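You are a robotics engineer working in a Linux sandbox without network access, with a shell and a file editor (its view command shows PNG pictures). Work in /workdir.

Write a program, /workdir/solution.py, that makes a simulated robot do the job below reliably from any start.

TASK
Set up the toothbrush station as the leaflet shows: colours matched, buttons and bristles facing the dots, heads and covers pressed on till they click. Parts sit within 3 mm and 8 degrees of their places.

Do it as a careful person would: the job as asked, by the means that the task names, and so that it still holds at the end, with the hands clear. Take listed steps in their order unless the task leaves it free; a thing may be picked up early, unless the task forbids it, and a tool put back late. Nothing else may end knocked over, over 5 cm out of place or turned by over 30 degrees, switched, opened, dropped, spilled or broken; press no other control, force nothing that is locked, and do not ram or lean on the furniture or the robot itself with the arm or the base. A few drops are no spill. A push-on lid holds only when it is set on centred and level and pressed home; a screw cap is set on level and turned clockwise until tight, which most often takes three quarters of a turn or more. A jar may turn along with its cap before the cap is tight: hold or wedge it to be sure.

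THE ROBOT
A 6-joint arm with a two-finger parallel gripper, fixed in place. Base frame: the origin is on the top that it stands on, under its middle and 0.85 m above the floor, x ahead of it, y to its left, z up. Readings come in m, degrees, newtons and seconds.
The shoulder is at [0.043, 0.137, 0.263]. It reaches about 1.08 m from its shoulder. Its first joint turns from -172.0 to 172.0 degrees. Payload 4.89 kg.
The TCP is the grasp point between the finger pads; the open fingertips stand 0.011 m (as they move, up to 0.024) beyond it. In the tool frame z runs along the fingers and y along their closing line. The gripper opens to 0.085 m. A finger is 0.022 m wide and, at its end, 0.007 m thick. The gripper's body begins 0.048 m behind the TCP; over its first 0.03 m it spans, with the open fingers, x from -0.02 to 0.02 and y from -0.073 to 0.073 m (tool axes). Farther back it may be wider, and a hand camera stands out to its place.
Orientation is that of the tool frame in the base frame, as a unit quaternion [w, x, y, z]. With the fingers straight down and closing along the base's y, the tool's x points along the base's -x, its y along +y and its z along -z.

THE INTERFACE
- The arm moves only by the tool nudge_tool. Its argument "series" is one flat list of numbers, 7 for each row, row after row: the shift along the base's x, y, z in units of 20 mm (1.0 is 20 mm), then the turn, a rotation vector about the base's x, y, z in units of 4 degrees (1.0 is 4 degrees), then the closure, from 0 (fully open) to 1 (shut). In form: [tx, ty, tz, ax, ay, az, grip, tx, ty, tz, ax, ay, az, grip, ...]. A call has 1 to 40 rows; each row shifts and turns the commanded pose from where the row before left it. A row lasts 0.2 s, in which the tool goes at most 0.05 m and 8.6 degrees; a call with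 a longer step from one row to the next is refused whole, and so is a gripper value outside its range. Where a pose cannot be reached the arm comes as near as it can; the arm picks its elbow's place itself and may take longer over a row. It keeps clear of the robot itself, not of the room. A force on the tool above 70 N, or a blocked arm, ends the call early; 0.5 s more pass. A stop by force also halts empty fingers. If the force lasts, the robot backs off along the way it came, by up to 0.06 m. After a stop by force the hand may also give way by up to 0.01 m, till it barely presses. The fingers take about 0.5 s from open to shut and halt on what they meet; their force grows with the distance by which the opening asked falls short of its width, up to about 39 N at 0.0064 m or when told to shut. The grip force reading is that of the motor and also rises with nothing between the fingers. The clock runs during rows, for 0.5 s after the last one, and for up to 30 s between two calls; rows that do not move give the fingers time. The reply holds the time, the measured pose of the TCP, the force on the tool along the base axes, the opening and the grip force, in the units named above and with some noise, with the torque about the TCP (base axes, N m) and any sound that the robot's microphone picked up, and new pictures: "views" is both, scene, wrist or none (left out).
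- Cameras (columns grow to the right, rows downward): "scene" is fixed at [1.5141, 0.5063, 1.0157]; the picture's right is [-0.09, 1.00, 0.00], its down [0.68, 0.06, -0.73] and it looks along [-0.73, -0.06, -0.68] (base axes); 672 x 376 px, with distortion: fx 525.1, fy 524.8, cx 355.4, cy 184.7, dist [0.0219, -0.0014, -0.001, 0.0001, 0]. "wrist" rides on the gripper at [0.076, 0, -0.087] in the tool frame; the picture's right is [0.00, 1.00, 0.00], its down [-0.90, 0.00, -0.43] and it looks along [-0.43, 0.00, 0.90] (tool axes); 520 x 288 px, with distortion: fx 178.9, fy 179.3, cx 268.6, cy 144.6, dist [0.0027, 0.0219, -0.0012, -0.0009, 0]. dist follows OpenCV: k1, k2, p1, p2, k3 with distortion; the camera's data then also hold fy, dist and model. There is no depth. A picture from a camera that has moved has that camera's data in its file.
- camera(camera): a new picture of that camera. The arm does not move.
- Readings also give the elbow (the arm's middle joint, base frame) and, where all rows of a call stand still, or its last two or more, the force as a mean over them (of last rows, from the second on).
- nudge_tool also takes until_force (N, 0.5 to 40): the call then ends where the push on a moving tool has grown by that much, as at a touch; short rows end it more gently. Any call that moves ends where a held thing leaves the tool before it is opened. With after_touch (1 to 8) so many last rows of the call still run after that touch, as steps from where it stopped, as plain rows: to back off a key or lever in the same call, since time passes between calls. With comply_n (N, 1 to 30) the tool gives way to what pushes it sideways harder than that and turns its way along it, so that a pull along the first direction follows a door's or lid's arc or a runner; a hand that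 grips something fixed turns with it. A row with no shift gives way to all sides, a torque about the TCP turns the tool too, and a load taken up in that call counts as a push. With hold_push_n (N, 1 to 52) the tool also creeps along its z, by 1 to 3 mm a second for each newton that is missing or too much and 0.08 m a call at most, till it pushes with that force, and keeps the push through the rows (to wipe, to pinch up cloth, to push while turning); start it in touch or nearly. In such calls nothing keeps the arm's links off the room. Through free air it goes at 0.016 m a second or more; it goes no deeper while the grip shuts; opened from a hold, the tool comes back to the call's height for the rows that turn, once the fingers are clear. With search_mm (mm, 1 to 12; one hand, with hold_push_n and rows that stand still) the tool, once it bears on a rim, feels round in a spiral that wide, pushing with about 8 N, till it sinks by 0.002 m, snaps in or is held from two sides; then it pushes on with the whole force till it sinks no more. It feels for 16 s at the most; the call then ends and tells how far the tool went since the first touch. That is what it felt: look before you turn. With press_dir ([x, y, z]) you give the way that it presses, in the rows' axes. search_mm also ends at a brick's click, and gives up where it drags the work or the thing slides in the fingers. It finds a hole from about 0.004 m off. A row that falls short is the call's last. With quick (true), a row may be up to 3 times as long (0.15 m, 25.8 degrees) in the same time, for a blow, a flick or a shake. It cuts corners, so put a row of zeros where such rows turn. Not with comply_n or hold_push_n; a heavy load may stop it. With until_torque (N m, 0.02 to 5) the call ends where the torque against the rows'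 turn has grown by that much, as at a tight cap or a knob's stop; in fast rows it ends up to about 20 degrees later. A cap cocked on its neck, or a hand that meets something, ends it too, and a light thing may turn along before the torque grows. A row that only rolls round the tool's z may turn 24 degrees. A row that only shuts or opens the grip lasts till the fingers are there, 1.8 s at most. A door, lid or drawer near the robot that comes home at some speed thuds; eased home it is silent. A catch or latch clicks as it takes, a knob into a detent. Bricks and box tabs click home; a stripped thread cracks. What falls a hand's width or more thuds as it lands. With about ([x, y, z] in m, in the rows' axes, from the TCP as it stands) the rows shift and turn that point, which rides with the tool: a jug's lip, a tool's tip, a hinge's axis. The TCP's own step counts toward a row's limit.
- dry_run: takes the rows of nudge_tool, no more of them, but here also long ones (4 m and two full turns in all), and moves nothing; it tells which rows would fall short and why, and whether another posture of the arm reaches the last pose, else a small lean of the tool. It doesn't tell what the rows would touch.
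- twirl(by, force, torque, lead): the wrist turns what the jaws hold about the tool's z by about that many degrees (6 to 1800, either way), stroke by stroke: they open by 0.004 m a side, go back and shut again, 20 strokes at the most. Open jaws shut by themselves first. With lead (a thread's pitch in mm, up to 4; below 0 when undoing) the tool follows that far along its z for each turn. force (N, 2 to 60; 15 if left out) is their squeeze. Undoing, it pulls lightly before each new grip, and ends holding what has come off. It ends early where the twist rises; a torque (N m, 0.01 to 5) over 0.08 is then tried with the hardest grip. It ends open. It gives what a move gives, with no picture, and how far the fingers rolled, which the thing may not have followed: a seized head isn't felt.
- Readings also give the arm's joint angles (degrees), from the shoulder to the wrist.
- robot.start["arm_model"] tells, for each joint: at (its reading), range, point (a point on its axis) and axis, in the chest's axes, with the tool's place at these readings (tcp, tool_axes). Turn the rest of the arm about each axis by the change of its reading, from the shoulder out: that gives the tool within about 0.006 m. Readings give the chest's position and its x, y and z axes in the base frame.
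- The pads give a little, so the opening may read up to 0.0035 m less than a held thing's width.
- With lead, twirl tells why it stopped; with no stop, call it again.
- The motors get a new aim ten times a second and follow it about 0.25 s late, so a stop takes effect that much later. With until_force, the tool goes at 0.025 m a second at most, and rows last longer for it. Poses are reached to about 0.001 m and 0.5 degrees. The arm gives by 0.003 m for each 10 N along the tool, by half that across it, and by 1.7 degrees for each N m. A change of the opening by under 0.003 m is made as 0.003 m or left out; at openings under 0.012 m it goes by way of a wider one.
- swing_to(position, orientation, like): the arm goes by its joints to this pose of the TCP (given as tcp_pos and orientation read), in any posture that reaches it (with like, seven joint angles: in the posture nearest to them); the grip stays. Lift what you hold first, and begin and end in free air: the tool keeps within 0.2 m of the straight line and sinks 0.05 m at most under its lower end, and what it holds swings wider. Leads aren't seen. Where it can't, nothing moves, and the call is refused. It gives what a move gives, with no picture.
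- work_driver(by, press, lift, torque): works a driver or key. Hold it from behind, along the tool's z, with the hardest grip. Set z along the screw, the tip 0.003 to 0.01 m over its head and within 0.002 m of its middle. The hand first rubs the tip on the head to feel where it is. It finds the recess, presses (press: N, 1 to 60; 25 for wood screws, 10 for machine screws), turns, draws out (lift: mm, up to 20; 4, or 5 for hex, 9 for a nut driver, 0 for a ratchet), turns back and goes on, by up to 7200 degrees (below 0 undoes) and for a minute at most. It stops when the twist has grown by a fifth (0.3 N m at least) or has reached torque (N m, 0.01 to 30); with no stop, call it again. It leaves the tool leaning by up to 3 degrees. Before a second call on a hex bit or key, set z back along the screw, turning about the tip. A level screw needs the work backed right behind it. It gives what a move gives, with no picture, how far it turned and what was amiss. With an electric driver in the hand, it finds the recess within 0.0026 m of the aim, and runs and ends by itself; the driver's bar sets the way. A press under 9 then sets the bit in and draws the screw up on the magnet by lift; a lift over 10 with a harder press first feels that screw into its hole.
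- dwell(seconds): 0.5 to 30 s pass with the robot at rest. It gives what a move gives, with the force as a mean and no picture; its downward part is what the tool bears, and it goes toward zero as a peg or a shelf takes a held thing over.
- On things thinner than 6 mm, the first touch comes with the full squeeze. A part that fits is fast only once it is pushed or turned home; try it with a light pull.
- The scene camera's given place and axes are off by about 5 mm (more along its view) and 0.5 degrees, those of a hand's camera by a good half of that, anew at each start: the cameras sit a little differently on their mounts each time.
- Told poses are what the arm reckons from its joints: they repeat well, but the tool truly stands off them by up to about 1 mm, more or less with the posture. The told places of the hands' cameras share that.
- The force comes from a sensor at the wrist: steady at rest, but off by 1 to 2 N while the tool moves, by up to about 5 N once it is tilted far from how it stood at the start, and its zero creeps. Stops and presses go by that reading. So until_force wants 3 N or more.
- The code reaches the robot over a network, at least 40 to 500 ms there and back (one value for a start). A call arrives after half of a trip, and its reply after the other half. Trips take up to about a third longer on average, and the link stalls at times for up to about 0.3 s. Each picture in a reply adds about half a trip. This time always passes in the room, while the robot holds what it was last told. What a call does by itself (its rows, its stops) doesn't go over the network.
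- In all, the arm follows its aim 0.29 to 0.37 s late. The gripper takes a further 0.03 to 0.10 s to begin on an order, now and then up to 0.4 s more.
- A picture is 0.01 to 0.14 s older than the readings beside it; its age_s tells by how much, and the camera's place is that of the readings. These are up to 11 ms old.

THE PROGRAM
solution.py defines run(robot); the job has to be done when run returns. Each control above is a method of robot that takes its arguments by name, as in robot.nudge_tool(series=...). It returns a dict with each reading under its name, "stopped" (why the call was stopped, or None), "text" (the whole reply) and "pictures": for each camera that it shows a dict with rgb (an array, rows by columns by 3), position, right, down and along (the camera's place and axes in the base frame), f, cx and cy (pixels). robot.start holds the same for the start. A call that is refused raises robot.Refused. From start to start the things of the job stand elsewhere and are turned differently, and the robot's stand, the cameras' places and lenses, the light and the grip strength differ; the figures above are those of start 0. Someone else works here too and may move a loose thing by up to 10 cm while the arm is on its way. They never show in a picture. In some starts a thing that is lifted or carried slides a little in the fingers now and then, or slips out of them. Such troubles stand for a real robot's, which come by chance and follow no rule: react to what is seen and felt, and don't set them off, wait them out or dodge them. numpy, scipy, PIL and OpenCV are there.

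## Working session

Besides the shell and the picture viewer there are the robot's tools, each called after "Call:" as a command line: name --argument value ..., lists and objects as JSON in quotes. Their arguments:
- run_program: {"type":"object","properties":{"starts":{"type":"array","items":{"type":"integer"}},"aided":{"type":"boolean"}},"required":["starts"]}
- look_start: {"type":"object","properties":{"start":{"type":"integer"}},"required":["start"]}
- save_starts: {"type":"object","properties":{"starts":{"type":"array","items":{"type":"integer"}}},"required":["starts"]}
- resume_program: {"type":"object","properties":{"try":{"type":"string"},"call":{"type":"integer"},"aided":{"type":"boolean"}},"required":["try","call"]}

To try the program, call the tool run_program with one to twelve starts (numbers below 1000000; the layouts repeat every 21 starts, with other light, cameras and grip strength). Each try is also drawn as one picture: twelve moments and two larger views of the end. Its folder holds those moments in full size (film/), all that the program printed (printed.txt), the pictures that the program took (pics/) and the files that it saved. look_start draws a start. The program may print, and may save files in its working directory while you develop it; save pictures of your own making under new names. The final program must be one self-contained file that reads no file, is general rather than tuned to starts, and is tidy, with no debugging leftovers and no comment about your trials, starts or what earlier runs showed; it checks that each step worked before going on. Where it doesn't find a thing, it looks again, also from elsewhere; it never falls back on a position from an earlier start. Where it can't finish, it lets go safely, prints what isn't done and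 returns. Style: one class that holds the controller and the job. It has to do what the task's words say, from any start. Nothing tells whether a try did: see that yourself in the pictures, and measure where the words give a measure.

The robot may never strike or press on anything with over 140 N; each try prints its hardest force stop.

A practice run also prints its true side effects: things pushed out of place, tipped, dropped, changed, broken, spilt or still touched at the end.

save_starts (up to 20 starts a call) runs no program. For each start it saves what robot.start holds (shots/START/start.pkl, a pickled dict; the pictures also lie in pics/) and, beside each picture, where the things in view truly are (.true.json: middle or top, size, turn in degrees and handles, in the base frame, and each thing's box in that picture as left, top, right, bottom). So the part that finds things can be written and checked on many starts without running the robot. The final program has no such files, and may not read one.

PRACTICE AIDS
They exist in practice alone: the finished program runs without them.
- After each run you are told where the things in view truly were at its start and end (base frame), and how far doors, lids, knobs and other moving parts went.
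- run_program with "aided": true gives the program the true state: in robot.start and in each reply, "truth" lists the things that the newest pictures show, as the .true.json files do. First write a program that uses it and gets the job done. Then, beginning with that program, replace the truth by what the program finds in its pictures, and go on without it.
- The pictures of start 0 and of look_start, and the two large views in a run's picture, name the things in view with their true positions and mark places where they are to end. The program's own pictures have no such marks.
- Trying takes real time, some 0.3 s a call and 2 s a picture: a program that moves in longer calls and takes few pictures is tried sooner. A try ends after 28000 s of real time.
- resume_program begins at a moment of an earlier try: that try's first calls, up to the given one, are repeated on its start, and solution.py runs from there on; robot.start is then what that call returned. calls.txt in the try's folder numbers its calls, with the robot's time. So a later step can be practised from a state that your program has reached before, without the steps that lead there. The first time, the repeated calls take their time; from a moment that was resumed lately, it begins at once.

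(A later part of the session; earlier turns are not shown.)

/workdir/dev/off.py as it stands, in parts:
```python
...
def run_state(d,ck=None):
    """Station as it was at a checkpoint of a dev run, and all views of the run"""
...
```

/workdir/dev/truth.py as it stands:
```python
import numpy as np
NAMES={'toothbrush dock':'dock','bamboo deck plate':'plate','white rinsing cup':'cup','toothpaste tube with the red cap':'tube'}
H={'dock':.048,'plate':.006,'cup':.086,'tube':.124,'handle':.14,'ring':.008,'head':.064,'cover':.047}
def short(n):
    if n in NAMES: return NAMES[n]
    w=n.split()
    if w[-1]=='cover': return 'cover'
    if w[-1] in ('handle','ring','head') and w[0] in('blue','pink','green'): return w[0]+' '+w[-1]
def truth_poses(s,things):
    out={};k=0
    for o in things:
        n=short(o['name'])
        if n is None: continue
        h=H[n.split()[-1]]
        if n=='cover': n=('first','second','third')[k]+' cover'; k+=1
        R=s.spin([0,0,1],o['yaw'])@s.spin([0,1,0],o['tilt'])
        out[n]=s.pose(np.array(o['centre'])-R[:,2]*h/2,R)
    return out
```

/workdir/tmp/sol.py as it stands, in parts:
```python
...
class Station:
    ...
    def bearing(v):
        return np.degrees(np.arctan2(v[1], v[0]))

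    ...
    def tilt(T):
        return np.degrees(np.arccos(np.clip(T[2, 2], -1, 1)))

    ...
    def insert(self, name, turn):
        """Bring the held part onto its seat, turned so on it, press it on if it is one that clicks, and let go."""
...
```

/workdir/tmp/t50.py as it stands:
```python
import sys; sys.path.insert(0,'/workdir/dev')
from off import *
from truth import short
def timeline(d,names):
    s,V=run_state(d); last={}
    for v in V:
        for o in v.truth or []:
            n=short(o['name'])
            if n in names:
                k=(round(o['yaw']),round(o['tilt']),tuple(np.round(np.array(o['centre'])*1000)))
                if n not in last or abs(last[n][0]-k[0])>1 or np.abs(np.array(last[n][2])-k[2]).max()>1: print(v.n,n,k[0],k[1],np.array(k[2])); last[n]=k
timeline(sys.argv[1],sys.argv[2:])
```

View /workdir/tmp/a.png

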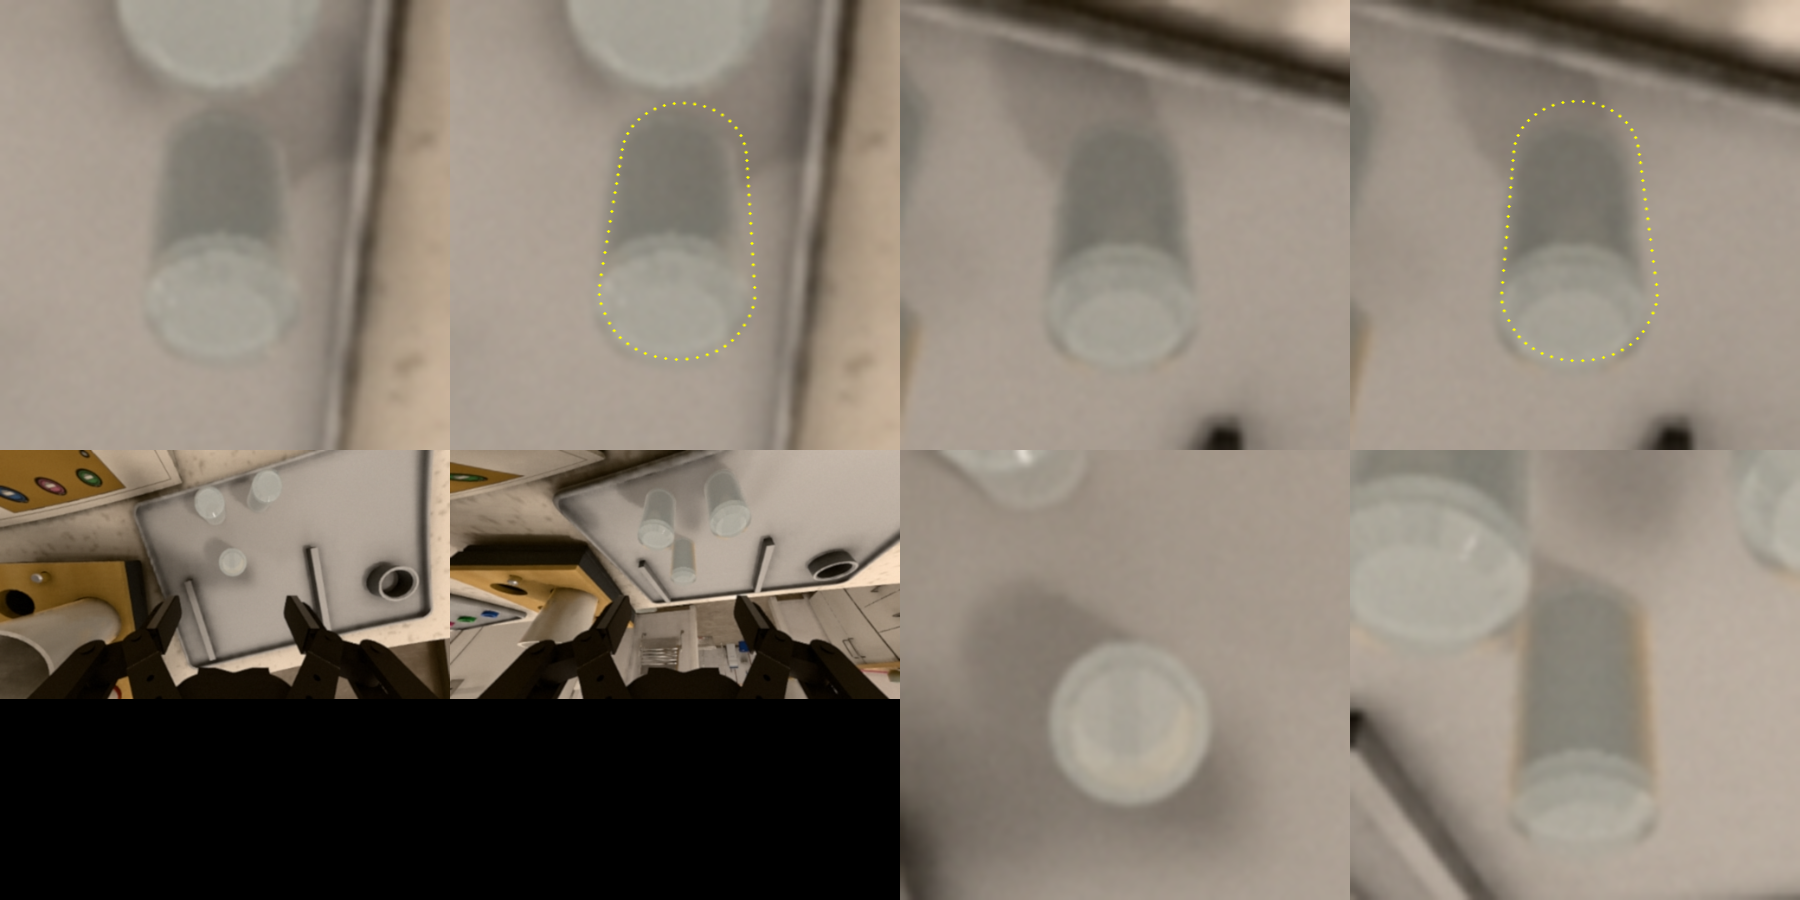

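```bash
cd /workdir && sed -n '/install green head/,/install first cover/p' runs/021_start49/dev.log | cut -c1-150; grep VERD runs/021_start49/dev.log; python tmp/t50.py runs/021_start49 "green head" "green handle" | tail -22; echo; grep -n "tube\|SETB\|MOVED" runs/021_start39/dev.log | cut -c1-150; python tmp/t50.py runs/021_start39 tube | tail
```

```text
[423 952s] == ck install green head
[429 964s] examine green handle 2 share 0.82 n225 err[ 1.7  0.4 -0.1] y-1 t1/0
[435 985s] locate green head 3 share 0.80 n323 margin 0.28 err[ 0.4  0.4 -0.1] y0 t0/0
[435 985s] take green head 9.5 0.015 (0.014, 0, False)
[438 997s] examine green head 4 share 0.79 n459 err[ 0.5  0.4 -0.2] y0 t0/0
[445 1010s] load green head kept err[ 0.3 -0.  -0.2] y0 t0/1 | fit err[ 0.3 -0.4 -0.1] y0 t0/1 share 0.63 n99
[445 1010s]   gap 0.0136 39.1
[447 1017s] load green head kept err[-0.2 -0.5 -0.1] y0 t1/1 | fit err[ 0.5 -0.2  0. ] y0 t1/1 share 0.65 n101
[450 1024s] touch green head 13.3
[451 1026s] push 42 ['heard: snap'] z160.2 [-1.69, 1.54, 26.35] 
[452 1029s] push 2 ['heard: snap'] z160.3 [-0.88, -0.27, 6.6] 
[455 1034s] == ck install first cover
[561 1274s] VERDICT ppla 1.4/0 | ccup 1.8 | ttub 1.4/1 | bhan 0.9/-1 | phan 0.9/-2 | ghan 1.1/0 | brin 0.9 | prin 0.9 | grin 1.1 | bhea 0.9/0 | phea 0.9/0 | ghea 1.1/15!! | fcov 0.9 | scov 0.9 | tcov 1.1
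3 green handle -42 0 [ 267. -171.   76.]
3 green head -42 0 [ 330. -310.   38.]
250 green handle -42 0 [ 267. -171.  130.]
252 green handle 132 0 [ 428. -370.  129.]
267 green handle 132 0 [ 427. -369.   84.]
445 green head -43 1 [ 330. -309.   93.]
447 green head 132 1 [ 428. -369.  206.]
459 green head 148 0 [ 428. -369.  166.]

12:[23 91s]   found tube err[ 0.5 -1.  -0.1] y-0 t0/0
26:[37 126s] !!! MOVED cover2 [986.  48.  19.] -> [986.  42.  19.] -95.0 90
29:[38 129s] SETBACK the arm was stopped on its way: stopped in row 4: the held thing left the tool; the commanded pose is now the measured one []
55:[116 313s] == ck install tube
56:[122 331s] locate tube 3 share 0.80 n390 margin 0.14 err[ 0.3 -1.1 -0.1] y-0 t0/0
57:[122 331s] take tube 9.5 0.066 (0.014, 45, True)
58:[125 338s] examine tube 4 share 0.80 n465 err[ 0.4 -1.  -0.6] y-1 t0/0
59:[136 360s] load tube kept err[-0.6  0.7 -0.7] y-0 t0/0 | fit err[-0.8  0.6 -1. ] y-2 t1/0 share 0.59 n63
61:[139 372s] load tube kept err[ 0.3  0.2 -0.4] y-2 t0/1 | fit err[ 0.4  0.2 -0.5] y-0 t1/1 share 0.56 n62
63:[142 380s] touch tube -0.0
64:[152 404s] locate tube 3 share 0.65 n397 margin 0.09 err[ 0.3 -1.1 -1.2] y-1 t0/0
65:[152 404s] off seat tube 1.2mm 0.1deg
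89:[219 577s] SETBACK the pink handle slipped out []
3 tube 2 0 [1099.  -78.   68.]
136 tube 2 0 [1099.  -80.  123.]
139 tube -155 1 [657. -87. 122.]
148 tube -156 0 [657. -85.  76.]
166 tube -166 0 [658. -85.  76.]
```

```bash
cd /workdir && cat tmp/t57.py; python tmp/t57.py 021; sed -n '445,456p' runs/021_start49/calls.log | cut -c1-200; cat dev/devtools.py | head -40
```

```text
import sys,re; sys.path.insert(0,'/workdir/dev')
from off import *
from truth import short
R=[]
for d in sorted(sum((glob.glob(f'runs/{a}_start*') for a in sys.argv[1:]),[])):
    try: s,V=run_state(d)
    except Exception as e: continue
    L=open(d+'/dev.log').read().splitlines()
    def true(name,n,after=False,key='yaw'):
        vs=[v for v in V if (v.n>n if after else v.n<=n)]
        for v in (vs if after else vs[::-1]):
            for o in v.truth or []:
                if short(o['name'])==name: return o[key]
        return np.nan
    for c in ('blue','pink','green'):
        name=c+' head'; ix=[i for i,l in enumerate(L) if f'take {name}' in l]
        if not ix: continue
        seg=[]
        for l in L[ix[-1]:]:
            if '== ck' in l: break
            seg.append(l)
        num=lambda l:int(l[1:].split()[0])
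        ex=[l for l in seg if 'examine '+name in l]; ld=[l for l in seg if 'load' in l]; pu=[l for l in seg if 'push' in l]; to=[l.split()[-1] for l in seg if 'touch' in l]
        if len(ld)<2 or not pu or len(pu)>2: continue
        y=lambda l:int(re.search(r' y(-?\d+)',l).group(1))
        v=[v for v in V if v.n==num(ld[0])][0]; b=s.bearing(-v.in_hand[:3,1]); pitch=np.degrees(np.arcsin(v.in_hand[0,2]))
        R.append((round(b),round(pitch),y(ex[0]),y(ld[0])-y(ex[0]),true(name,num(ld[0]),key='tilt'),s.wrap(true(name,num(pu[-1]),True)-true(name,num(ld[-1]))),len(pu),float(to[-1]),s.wrap(true(name,num(pu[-1]),True)-true('dock',num(ld[-1])))))
R=np.array(R); print('bristles pitch est lift tilt press pushes touch final')
for b in sorted(set(R[:,0])):
    r=R[R[:,0]==b]; print(int(b),'| pitch',r[:,1].astype(int),'lift',r[:,3].astype(int),'tilt',r[:,4].astype(int),'press',[f"{int(p)}{'*'*int(n-1)}" for p,n in r[:,5:7]])
print('rms est lift press final',np.sqrt((R[:,[2,3,5,8]]**2).mean(0)),'max',np.abs(R[:,[2,3,5,8]]).max(0),len(R))
bristles pitch est lift tilt press pushes touch final
-180 | pitch [ 0 15] lift [1 0] tilt [0 0] press ['0*', '0*']
-90 | pitch [  0   0   0  15   0  15   0   0   0   0   0  15   0   0   0   0   0   0 -15  15   0   0] lift [ 0 -1 -1  2  0  0  0 -1  0 -1  0  0  0  0 -1  0 -1  0  0 -1  0  0] tilt [0 0 0 0 0 0 0 0 0 0 0 0 0 0 0 0 0 0 0 0 0 0] press ['1*', '-1*', '-1*', '0*', '-1*', '0*', '0*', '-1*', '-1*', '0*', '0*', '-1*', '-1*', '0*', '-1*', '-1*', '-1*', '-1*', '-1*', '0*', '0*', '-1*']
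90 | pitch [  0  14 -15   0] lift [0 0 0 0] tilt [0 0 0 0] press ['1*', '1*', '0*', '0*']
180 | pitch [ 0 15  0  1  0] lift [-1  0 -2  0  0] tilt [0 0 0 0 1] press ['0*', '0*', '0*', '0*', '16*']
rms est lift press final [0.7977 0.7177 2.871  2.8015] max [ 1.  2. 16. 15.] 33
445 cam
446 1017.4 32  [0.4281, -0.3693, 0.2037] F [0.2, 0.3, 0.0] [0.28, 0.06, -0.09] g 0.0136 39.2  
447 cam
448 1019.9 7  [0.4282, -0.3692, 0.1872] F [0.0, -0.3, 0.3] [-0.04, -0.52, -0.02] g 0.0136 39.1  
449 1021.9 6  [0.4282, -0.3692, 0.1881] F [0.6, -0.4, -0.4] [0.52, -0.31, -0.17] g 0.0136 39.5  
450 1023.7 10 {'until_force': 4} [0.4281, -0.3693, 0.1769] F [0.4, -0.5, 0.6]  g 0.0132 38.4 stopped in row 6: the force on the tool changed by as much as was aske 
451 1026.5 10 {'hold_push_n': 42, 'press_dir': [0, 0, -1]} [0.4295, -0.3713, 0.1602] F [-3.1, 2.9, 41.2] [-1.69, 1.54, 26.35] g 0.0132 39.2  ['heard: snap']
452 1029.3 10 {'hold_push_n': 2, 'press_dir': [0, 0, -1]} [0.4287, -0.3699, 0.1603] F [-0.5, -0.7, 2.0] [-0.88, -0.27, 6.6] g 0.0132 38.9  
453 1030.7 2  [0.4289, -0.3691, 0.1604] F [-0.3, -0.8, 2.4] [-0.36, -0.69, 2.4] g 0.028 0.1  
454 1032.7 6  [0.4287, -0.3697, 0.1787] F [0.2, -0.5, -1.2] [0.26, -0.49, -1.06] g 0.028 0.0  
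455 1034.3 4  [0.4282, -0.3692, 0.2184] F [-0.1, -0.8, -0.6]  g 0.028 0.0  
456 1036.0 4  [0.4283, -0.3696, 0.2389] F [0.7, -0.5, -0.7] [0.45, -0.41, -0.71] g 0.028 0.1  
import numpy as np,pickle,time,sys
from truth import *
np.set_printoptions(precision=1,suppress=True,linewidth=200)
def setup(s,P):
    s.poses=P; hd=round(s.heading(P['plate'])/45)*45; c=sum(P[k+' ring'][:3,3] for k in ('blue','pink','green'))/3; B=s.upright([0,0,0],hd)
    v=(c@B[:3,1]+P['plate'][:3,3]@B[:3,1])/2+0.085; u=(P['plate'][:3,3]@B[:3,0]+c@B[:3,0])/2-0.675
    s.bench=s.upright(s.apply(B,[u,v,0]),hd)
    s.fixtures['leaflet']=[(s.bench@s.pose([.68,.165,.135],s.spin([1,0,0],-26)),np.array([.225,.015,.16]),False)]
    s.fixtures['clutter']=[(s.bench@s.pose([.3,.25,.08]),np.array([.17,.16,.08]),False)]
    P['tray']=P['plate']@s.pose([.042,.035,0]); P['tray'][2,3]=0
    P['rack']=s.upright(c*[1,1,0],s.heading(P['blue ring']))@s.pose([0,.06,0]); P['dock'][2,3]=0
def d6(s,A,B):
    """A relative to B, mm and degrees, in B's axes"""
    from scipy.spatial.transform import Rotation
    D=np.linalg.inv(B)@A; return np.r_[D[:3,3]*1000,Rotation.from_matrix(D[:3,:3]).as_rotvec(degrees=True)]
class Logged:
    def __init__(s,r): s.r=r; s.start=r.start; s.Refused=r.Refused; s.n=0; s.f=open('calls.log','w'); s.last=None
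    def __getattr__(s,k):
        def call(**a):
            x=getattr(s.r,k)(**a); s.n+=1; s.last=x
            if k=='camera': print(s.n,'cam',file=s.f,flush=True); return x
            known=('time_s','tcp_pos','orient','ft_','finger_','joint','elbow','chest','mean force','stopped')
            extra=[l for l in x['text'].splitlines() if not l.startswith(known)]
            print(s.n,x['time_s'],len(a.get('series',[]))//7,{q:v for q,v in a.items() if q!='series'} or '',x['tcp_pos'],'F',x['ft_force'],x.get('mean force',''),'g',x['finger_gap'],x['finger_force'],(x['stopped'] or '')[:70],extra or '',file=s.f,flush=True)
            return x
        return call
def save(s,n,tag=''):
    pickle.dump({k:v for k,v in s.__dict__.items() if k not in('robot','models') and not callable(v)},open(f'ck_{n}.pkl','wb')); print(f'[{n}] {tag}')
def restore(s,path):
    d=pickle.load(open(path,'rb'))
    for k in('reading','tool','gap'): d.pop(k,None)
    s.__dict__.update(d)
```

```bash
cd /workdir && sed -n 140,337p src/10_arm.py
```

```text
    def distance(self, points, skip=()):
        """Distance from points to the nearest solid or the worktop."""
        flat = points.reshape(-1, 3)
        x, y, z = flat.T.copy()
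        best = z.copy()
        for T, half, is_round in self.solids(skip):
            reach = np.abs(T[:3, :3]) @ half + 0.11
            near = np.flatnonzero((np.abs(x - T[0, 3]) < reach[0]) & (np.abs(y - T[1, 3]) < reach[1]) & (z < T[2, 3] + reach[2]))
            if not len(near):
                continue
            d = np.abs(T[:3, :3].T @ (flat[near] - T[:3, 3]).T)
            d = np.array([np.hypot(d[0], d[1]), d[2]]) - half[1:, None] if is_round else d - half[:, None]
            outside = np.sqrt((np.maximum(d, 0) ** 2).sum(0))
            best[near] = np.minimum(best[near], outside + np.minimum(d.max(0), 0))
        return best.reshape(points.shape[:-1])

    def clearance(self, q, gap, skip=(), load=None):
        """Free space round each ball of the hand, a load and the arm, at each set of joint angles."""
        balls = self.hand_balls(gap) if load is None else np.vstack([self.hand_balls(gap), load])
        good = ~np.isnan(q).any(1)
        T, links, radii = self.forward(q[good])
        points = np.einsum("nij,kj->nki", T[:, :3, :3], balls[:, :3]) + T[:, None, :3, 3]
        free = np.full((len(q), len(balls) + len(radii)), -1.0)
        free[good] = self.distance(np.concatenate([points, links], 1), skip) - np.r_[balls[:, 3], radii + 0.008]
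        shoulder = np.linalg.norm(points - links[:, :1], axis=2) - balls[:, 3] - 0.08
        free[good, :len(balls)] = np.minimum(free[good, :len(balls)], shoulder)
        return free

    def load(self):
        """Balls that fill the held part, in the tool frame."""
        if self.held is None:
            return None
        balls = []
        for low, high, x, y in BULK[self.kind(self.held)]:
            r = max(min(x, y or x, (high - low) / 2), 0.006)
            span = lambda a, b: np.linspace(a + r, b - r, max(1, int(np.ceil((b - a) / (1.6 * r)))))
            places = [(i, j) for i in span(-x, x) for j in span(-y, y)] if y else [(0, 0)]
            balls += [[i, j, k, r if y else x] for i, j in places for k in span(low, high)]
        balls = np.array(balls)
        return np.c_[self.apply(self.in_hand, balls[:, :3]), balls[:, 3]]

    # -------------------------------------------------------------------- motion

    def note(self, reply):
        self.reading = reply
        w, x, y, z = reply["orientation"]
        self.tool = self.pose(reply["tcp_pos"], Rotation.from_quat([x, y, z, w]).as_matrix())
        self.gap = reply["finger_gap"]
        self.sounds += [line for line in reply["text"].splitlines() if line.startswith("heard")]
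        return reply

    def follow(self, path, **options):
        """Command a list of tool poses, one row each; returns why the arm stopped early, or None."""
        path = [T for a, b in zip([self.aim] + path, path) for T in self.segment(a, b, 0.045, 8.2)]
        for first in range(0, len(path), 40):
            rows = []
            for T in path[first:first + 40]:
                turn = Rotation.from_matrix(T[:3, :3] @ self.aim[:3, :3].T).as_rotvec(degrees=True)
                rows += [*((T[:3, 3] - self.aim[:3, 3]) / 0.02), *(turn / 4), self.closure]
                self.aim = T
            reply = self.note(self.robot.nudge_tool(series=[round(float(v), 5) for v in rows], **options))
            stopped = reply["stopped"] or ("out of reach" if "out of reach" in reply["text"] else None)
            if stopped or "hold_push_n" in options:
                self.aim = self.pose(self.tool[:3, 3], self.aim[:3, :3] if self.angle_to(self.aim) < 2 else self.tool[:3, :3])
                return stopped
        return None

    def angle_to(self, T):
        return Rotation.from_matrix(T[:3, :3] @ self.tool[:3, :3].T).magnitude() * 180 / np.pi

    def segment(self, start, goal, step, degrees=6):
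        """Poses along a straight line, at most a step apart."""
        turn = Rotation.from_matrix(goal[:3, :3] @ start[:3, :3].T).as_rotvec()
        shift = goal[:3, 3] - start[:3, 3]
        n = max(1, int(np.ceil(max(np.linalg.norm(shift) / step, np.degrees(np.linalg.norm(turn)) / degrees) - 1e-6)))
        return [self.pose(start[:3, 3] + shift * k / n, Rotation.from_rotvec(turn * k / n).as_matrix() @ start[:3, :3])
                for k in range(1, n + 1)]

    def glide(self, goal, step=0.015, rest=0, **options):
        """Go straight to a pose and rest there for some rows."""
        return self.follow(self.segment(self.aim, goal, step) + [goal] * rest, **options)

    def shift(self, by, step=0.015, rest=0, **options):
        return self.glide(self.moved(self.aim, by), step, rest, **options)

    def draw(self, by):
        """Move gently off a contact, and take up the aim anew where the hand comes to rest."""
        self.shift(by, 0.005, rest=2)
        self.aim = self.tool

    def settle(self, goal, out=UP):
        """Come to rest exactly on a nearby pose: the arm follows a short last step best."""
        for _ in range(2):
            self.follow(self.segment(self.aim, self.moved(goal, 0.005 * out), 0.01) + [goal] * 5)
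            self.aim = self.tool
            if np.linalg.norm(self.tool[:3, 3] - goal[:3, 3]) < 0.0005 and self.angle_to(goal) < 0.5:
                break

    def set_gap(self, gap):
        self.closure = float(np.clip(1 - gap / 0.085, 0, 1))
        self.follow([self.aim] * 2)

    def joints(self):
        return np.delete(np.array(self.reading["joint angles"], float), 2)

    def sweep(self, a, b, step=0.03, degrees=7.5):
        """Joint angles from a to b, so close that the tool makes at most one step between them."""
        T = self.forward(np.linspace(a, b, 13))[0]
        turns = Rotation.from_matrix(T[1:, :3, :3] @ T[:-1, :3, :3].transpose(0, 2, 1)).magnitude()
        pace = max(np.linalg.norm(np.diff(T[:, :3, 3], axis=0), axis=1).max() / step,
                   np.degrees(turns.max()) / degrees, np.abs(b - a).max() / 12 / 9)
        return np.linspace(a, b, int(np.ceil(12 * pace)) + 1)

    def route(self, goal):
        """Joint angles of the corners of a clear way to a tool pose, or None."""
        here, there, load = self.joints(), self.solve(goal[None])[0], self.load()
        if np.isnan(there).any():
            return None
        room = lambda q: self.clearance(q, self.gap, load=load)
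        ends = room(np.array([here, there]))
        ends = np.maximum(np.minimum(ends, 0.007), ends.min(1, keepdims=True))

        def clear(a, b):
            q = self.sweep(a, b, 0.012, 4)
            tool = self.forward(q)[0][:, :3, 3]
            need = 0.018
            for T, start in zip((self.tool, goal), ends):
                need = np.minimum(need, start - 0.002 + 0.15 * np.linalg.norm(tool - T[:3, 3], axis=1, keepdims=True))
            return (room(q) >= need).all()

        def escapes(q, T):
            inward = self.unit((self.hub - T[:3, 3]) * [1, 1, 0])
            front = -self.bench[:3, 1]
            shifts = [UP * h + side for h in (0.03, 0.07, 0.12, 0.18, 0.25)
                      for side in (0, inward * h * 0.4, inward * h * 0.9, front * h * 0.5)]
            ways = self.solve(np.array([self.moved(T, s) for s in shifts + [-T[:3, 2] * d for d in (0.05, 0.12)]]))
            return [q] + [w for w in ways if not np.isnan(w).any() and abs(w[5] - q[5]) < 60 and clear(q, w)]

        if clear(here, there):
            return [here, there]
        ways = [[here, a, b, there] for a, b in product(escapes(here, self.tool), escapes(there, goal))]
        corners = self.forward(np.concatenate(ways))[0][:, :3, 3].reshape(-1, 4, 3)
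        shortest = np.argsort(np.linalg.norm(np.diff(corners, axis=1), axis=2).sum(1))[:150]
        return next((ways[k] for k in shortest if clear(*ways[k][1:3])), None) or self.detour(here, there, clear)

    def detour(self, here, there, clear):
        """A winding way between two sets of joint angles, found by growing a tree of clear steps from each."""
        chance, trees = np.random.default_rng(len(self.tried)), ([[here]], [[there]])
        low, high = np.clip([np.minimum(here, there) - 45, np.maximum(here, there) + 45], *self.limits.T)
        nearest = lambda tree, q: min(tree, key=lambda way: np.linalg.norm((way[-1] - q) * [4, 4, 3, 2, 2, 1]))
        for k in range(1200):
            tree, other, target = trees[k % 2], trees[1 - k % 2], chance.uniform(low, high)
            way = nearest(tree, target)
            step = way[-1] + (target - way[-1]) * chance.choice([0.05, 0.15, 0.4])
            if step[1] + step[2] < FOLD and clear(way[-1], step):
                tree.append(way + [step])
                rest = nearest(other, step)
                if clear(step, rest[-1]):
                    left, way = (tree[-1] + rest[::-1])[::-1 if k % 2 else 1], [here]
                    while len(left) > 1:
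                        left = left[next((i for i in range(len(left) - 1, 1, -1) if clear(left[0], left[i])), 1):]
                        way.append(left[0])
                    return way
        return None

    def travel(self, goal, rest=2):
        """Go to a tool pose by a clear way; False if there is none."""
        way = self.route(goal)
        if way is None:
            return False
        path = []
        for a, b in zip(way, way[1:]):
            if np.abs(b - a).max() > 0.01:
                leg = list(self.forward(self.sweep(a, b))[0][1:])
                path += leg + leg[-1:]
        stopped = self.follow(path[:-1] + [goal] * (1 + rest))
        if not stopped and np.linalg.norm(self.tool[:3, 3] - goal[:3, 3]) > 0.003:
            self.trace("ADRIFT", (self.tool - goal)[:3, 3] * 1000)
            self.aim = self.tool
            stopped = self.glide(goal, rest=rest)
        if stopped:
            raise Setback("the arm was stopped on its way: " + stopped)
        return True

    def retreat(self, gaps, height=0.0):
        """Draw the hand up or back, if need be, to above a height where it has room at all these openings."""
        here = self.aim
        outs = self.unit([UP, -here[:3, 2], UP + self.unit((self.hub - here[:3, 3]) * [1, 1, 0]), UP - 0.6 * self.bench[:3, 1]])
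        ways = np.array([here] + [self.moved(here, d * out) for d in (0.02, 0.04, 0.07, 0.11, 0.16, 0.22, 0.3) for out in outs])
        room = np.min([self.clearance(self.solve(ways), gap, load=self.load()).min(1) for gap in gaps], 0)
        return any(k == 0 or self.travel(ways[k]) for k in np.flatnonzero((room > 0.01) & (ways[:, 2, 3] > height)))

    def reshape(self, gap):
        """Set the empty hand's opening where the fingers have room for that."""
        if abs(gap - self.gap) > 0.002:
            if not self.retreat(np.linspace(self.gap, gap, 4)):
                raise Setback("the fingers have no room to move")
            self.set_gap(gap)
```

```bash
cd /workdir && sed -n '449,454p' runs/021_start49/calls.txt | cut -c1-160
cat > solution.py <<'E'
import numpy as np
def tr(robot,tag):
    r=robot.camera(camera='wrist')
    print(tag,[(o['name'][:24],np.round(np.array(o['centre'])*1000,1).tolist(),o['yaw'],o['tilt']) for o in r['truth'] if 'green' in o['name'] and ('head' in o['name'] or 'handle' in o['name'])])
def st(r): print('   ',r['tcp_pos'],r['orientation'],r['ft_force'],r['ft_torque'],r['finger_gap'],[l for l in r['text'].splitlines() if 'heard' in l])
def run(robot):
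    tr(robot,'touch'); st(robot.start)
    for f in (8,14,20,26,32,42):
        st(robot.nudge_tool(series=[0,0,0,0,0,0,1]*6,hold_push_n=f,press_dir=[0,0,-1])); tr(robot,f)
E
```

```text
449 1021.9 s nudge_tool
450 1023.7 s nudge_tool
451 1026.5 s nudge_tool
452 1029.3 s nudge_tool
453 1030.7 s nudge_tool
454 1032.7 s nudge_tool
```

Call:
resume_program --try "021_start49" --call 450 --aided true

```text
start 49: the program ran to its end; ended at 1037 s after 13 calls; force stops 0; side effects: ts head green is still touched; picture: runs/022_start49/film.png
truly, at the start (base frame, m): toothbrush dock middle [0.444, -0.438, 0.024], turned 133.0 degrees; bamboo deck plate middle [0.634, -0.647, 0.021], turned -45.0 degrees; blue toothbrush handle middle [0.319, -0.218, 0.076], turned -42.0 degrees; blue name ring middle [0.289, -0.354, 0.01], turned -42.0 degrees; pink toothbrush handle middle [0.37, -0.265, 0.076], turned -42.0 degrees; pink name ring middle [0.186, -0.26, 0.01], turned -42.0 degrees; green toothbrush handle middle [0.267, -0.171, 0.076], turned -42.0 degrees; green name ring middle [0.238, -0.307, 0.01], turned -42.0 degrees; white rinsing cup middle [0.797, -0.691, 0.049], turned -45.0 degrees; toothpaste tube with the red cap middle [0.728, -0.764, 0.068], turned -45.0 degrees; blue brush head middle [0.226, -0.216, 0.038], turned -42.0 degrees; clear head cover middle [0.659, -0.518, 0.03], turned -45.0 degrees; pink brush head middle [0.278, -0.263, 0.038], turned -42.0 degrees; clear head cover middle [0.751, -0.634, 0.019], turned -127.0 degrees; green brush head middle [0.33, -0.31, 0.038], turned -42.0 degrees; clear head cover middle [0.73, -0.588, 0.03], turned -45.0 degrees
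truly, at the end (base frame, m): toothbrush dock middle [0.444, -0.438, 0.024], turned 133.0 degrees; bamboo deck plate middle [0.445, -0.439, 0.037], turned 133.0 degrees; blue toothbrush handle middle [0.512, -0.46, 0.084], turned 132.0 degrees; blue name ring middle [0.512, -0.46, 0.13], turned -16.0 degrees; pink toothbrush handle middle [0.47, -0.415, 0.084], turned 131.0 degrees; pink name ring middle [0.47, -0.415, 0.13], turned -31.0 degrees; green toothbrush handle middle [0.429, -0.37, 0.083], turned 133.0 degrees; green name ring middle [0.429, -0.371, 0.13], turned -15.0 degrees; white rinsing cup middle [0.453, -0.486, 0.057], turned -19.0 degrees; toothpaste tube with the red cap middle [0.394, -0.425, 0.076], turned 134.0 degrees; blue brush head middle [0.512, -0.46, 0.166], turned 133.0 degrees; clear head cover middle [0.659, -0.518, 0.03], turned -45.0 degrees; pink brush head middle [0.47, -0.415, 0.166], turned 133.0 degrees; clear head cover middle [0.613, -0.463, 0.024], turned -115.0 degrees; green brush head middle [0.43, -0.371, 0.166], turned 149.0 degrees; clear head cover middle [0.73, -0.588, 0.03], turned -45.0 degrees
touch [('green toothbrush handle', [428.0, -369.0, 84.0], 133.0, 0), ('green brush head', [428.0, -369.0, 179.0], 148.0, 0)]
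    [0.4281, -0.3695, 0.1767] [0.007, -0.36, 0.933, 0.004] [0.4, -0.5, 0.6] [0.04, 0.11, 0.0] 0.0132 []
    [0.4287, -0.37, 0.175] [0.007, -0.36, 0.933, 0.004] [-0.7, 0.2, 8.2] [0.03, 0.02, -0.01] 0.0132 []
8 [('green toothbrush handle', [428.0, -369.0, 84.0], 133.0, 1), ('green brush head', [429.0, -370.0, 178.0], 148.0, 0)]
    [0.4289, -0.3705, 0.1692] [0.006, -0.36, 0.933, 0.003] [-0.9, -0.2, 12.7] [0.13, 0.06, 0.0] 0.0132 []
14 [('green toothbrush handle', [428.0, -370.0, 84.0], 133.0, 1), ('green brush head', [429.0, -370.0, 172.0], 148.0, 0)]
    [0.4286, -0.3708, 0.1681] [0.007, -0.36, 0.933, 0.002] [-0.5, 0.1, 18.7] [0.15, 0.08, 0.0] 0.0132 []
20 [('green toothbrush handle', [428.0, -370.0, 84.0], 133.0, 1), ('green brush head', [429.0, -370.0, 170.0], 148.0, 0)]
    [0.4288, -0.3704, 0.1634] [0.007, -0.36, 0.933, 0.003] [-1.8, 1.5, 26.2] [0.16, 0.09, 0.0] 0.0132 ['heard: snap']
26 [('green toothbrush handle', [428.0, -370.0, 84.0], 133.0, 1), ('green brush head', [429.0, -370.0, 166.0], 148.0, 0)]
    [0.4288, -0.371, 0.1613] [0.007, -0.359, 0.933, 0.001] [-2.0, 2.1, 29.3] [0.11, 0.11, -0.01] 0.0132 []
32 [('green toothbrush handle', [428.0, -370.0, 83.0], 133.0, 1), ('green brush head', [429.0, -370.0, 166.0], 148.0, 0)]
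    [0.4292, -0.3714, 0.1602] [0.007, -0.36, 0.933, 0.0] [-3.3, 2.9, 41.2] [0.27, 0.19, 0.01] 0.0132 []
42 [('green toothbrush handle', [429.0, -370.0, 83.0], 133.0, 1), ('green brush head', [430.0, -371.0, 166.0], 149.0, 0)]
```

```bash
cd /workdir && cat > tmp/t64.py <<'E'
import sys,re; sys.path.insert(0,'/workdir/dev')
from off import *
from truth import short
kind=sys.argv[1]
out={}
for d in sorted(sum((glob.glob(f'runs/{a}_start*') for a in sys.argv[2:]),[])):
    try: s,V=run_state(d)
    except Exception as e: continue
    for a,b in zip(V,V[1:]):
        if a.held and s.kind(a.held)==kind and b.held==a.held and b.n-a.n<4:
            P=[truth_poses(s,v.truth).get(a.held) for v in (a,b)]
            if P[0] is None or P[1] is None: continue
            ang=[s.bearing((np.linalg.inv(T)@v.tool)[:3,1]) for T,v in zip(P,(a,b))]
            print(d[-11:],a.held[:5],'closing dir in part %.0f %.0f'%tuple(ang),'gap %.1f %.1f'%(a.gap*1000,b.gap*1000),'pitch %.0f'%(180-s.tilt(a.tool)))
E
python tmp/t64.py head 017 019 021 | awk '{print int(($7+360)%180+0.5), $10, $1, $2,$13}' | sort -n | awk '{printf "%s:%s%s  ", $1,$2,($2>13.35?"("$3")":"")} END{print ""}' | fold -w 200
```

```text
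0:13.6(021_start49)  0:13.7(021_start22)  0:13.7(021_start22)  2:13.6(021_start36)  16:13.3  23:13.3  34:14.1(019_start18)  44:14.4(019_start12)  45:14.3(019_start11)  46:14.1(019_start18)  46:14.4(01
9_start28)  46:14.4(019_start28)  47:14.0(/019_start9)  48:14.0(019_start17)  55:13.2  55:13.6(/017_start0)  56:13.6(/019_start5)  58:13.6(017_start13)  58:13.6(019_start25)  58:13.6(019_start25)  58:
13.7(017_start10)  59:13.5(019_start17)  59:13.6(/019_start5)  59:13.6(019_start18)  59:13.6(019_start25)  59:13.7(019_start14)  60:13.6(017_start13)  60:13.7(/019_start9)  61:13.6(017_start13)  61:13
.7(/019_start9)  62:13.7(019_start15)  69:13.6(/017_start8)  71:13.7(/017_start3)  72:13.7(/017_start3)  72:13.7(/017_start3)  72:13.7(/017_start6)  73:13.6(/017_start2)  73:13.6(/017_start8)  74:13.5
(019_start17)  74:13.6(/017_start0)  75:13.6(/019_start5)  76:13.6(019_start12)  77:13.6(/017_start0)  85:13.3  88:13.2  88:13.2  88:13.3  89:13.2  89:13.2  89:13.2  89:13.2  89:13.2  89:13.2  89:13.2
  89:13.2  89:13.2  89:13.2  89:13.3  89:13.3  89:13.3  89:13.3  89:13.5(021_start35)  90:13.1  90:13.2  90:13.2  90:13.2  90:13.2  90:13.2  90:13.3  90:13.3  90:13.5(021_start35)  90:13.5(021_start35
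)  91:13.2  91:13.3  91:13.3  91:13.3  91:13.5(021_start35)  101:13.7(/017_start6)  108:13.6(/017_start2)  114:13.6(/017_start8)  119:13.6(019_start19)  120:13.6(019_start19)  120:13.7(/017_start6)  1
20:13.7(017_start10)  134:13.9(017_start10)  137:14.1(019_start14)  149:13.7(019_start28)  151:13.7(019_start15)  152:13.6(019_start19)  165:13.1  165:13.2  172:10.1  179:13.6(021_start37)  179:13.7(0
21_start22)  179:13.7(021_start40)  
```

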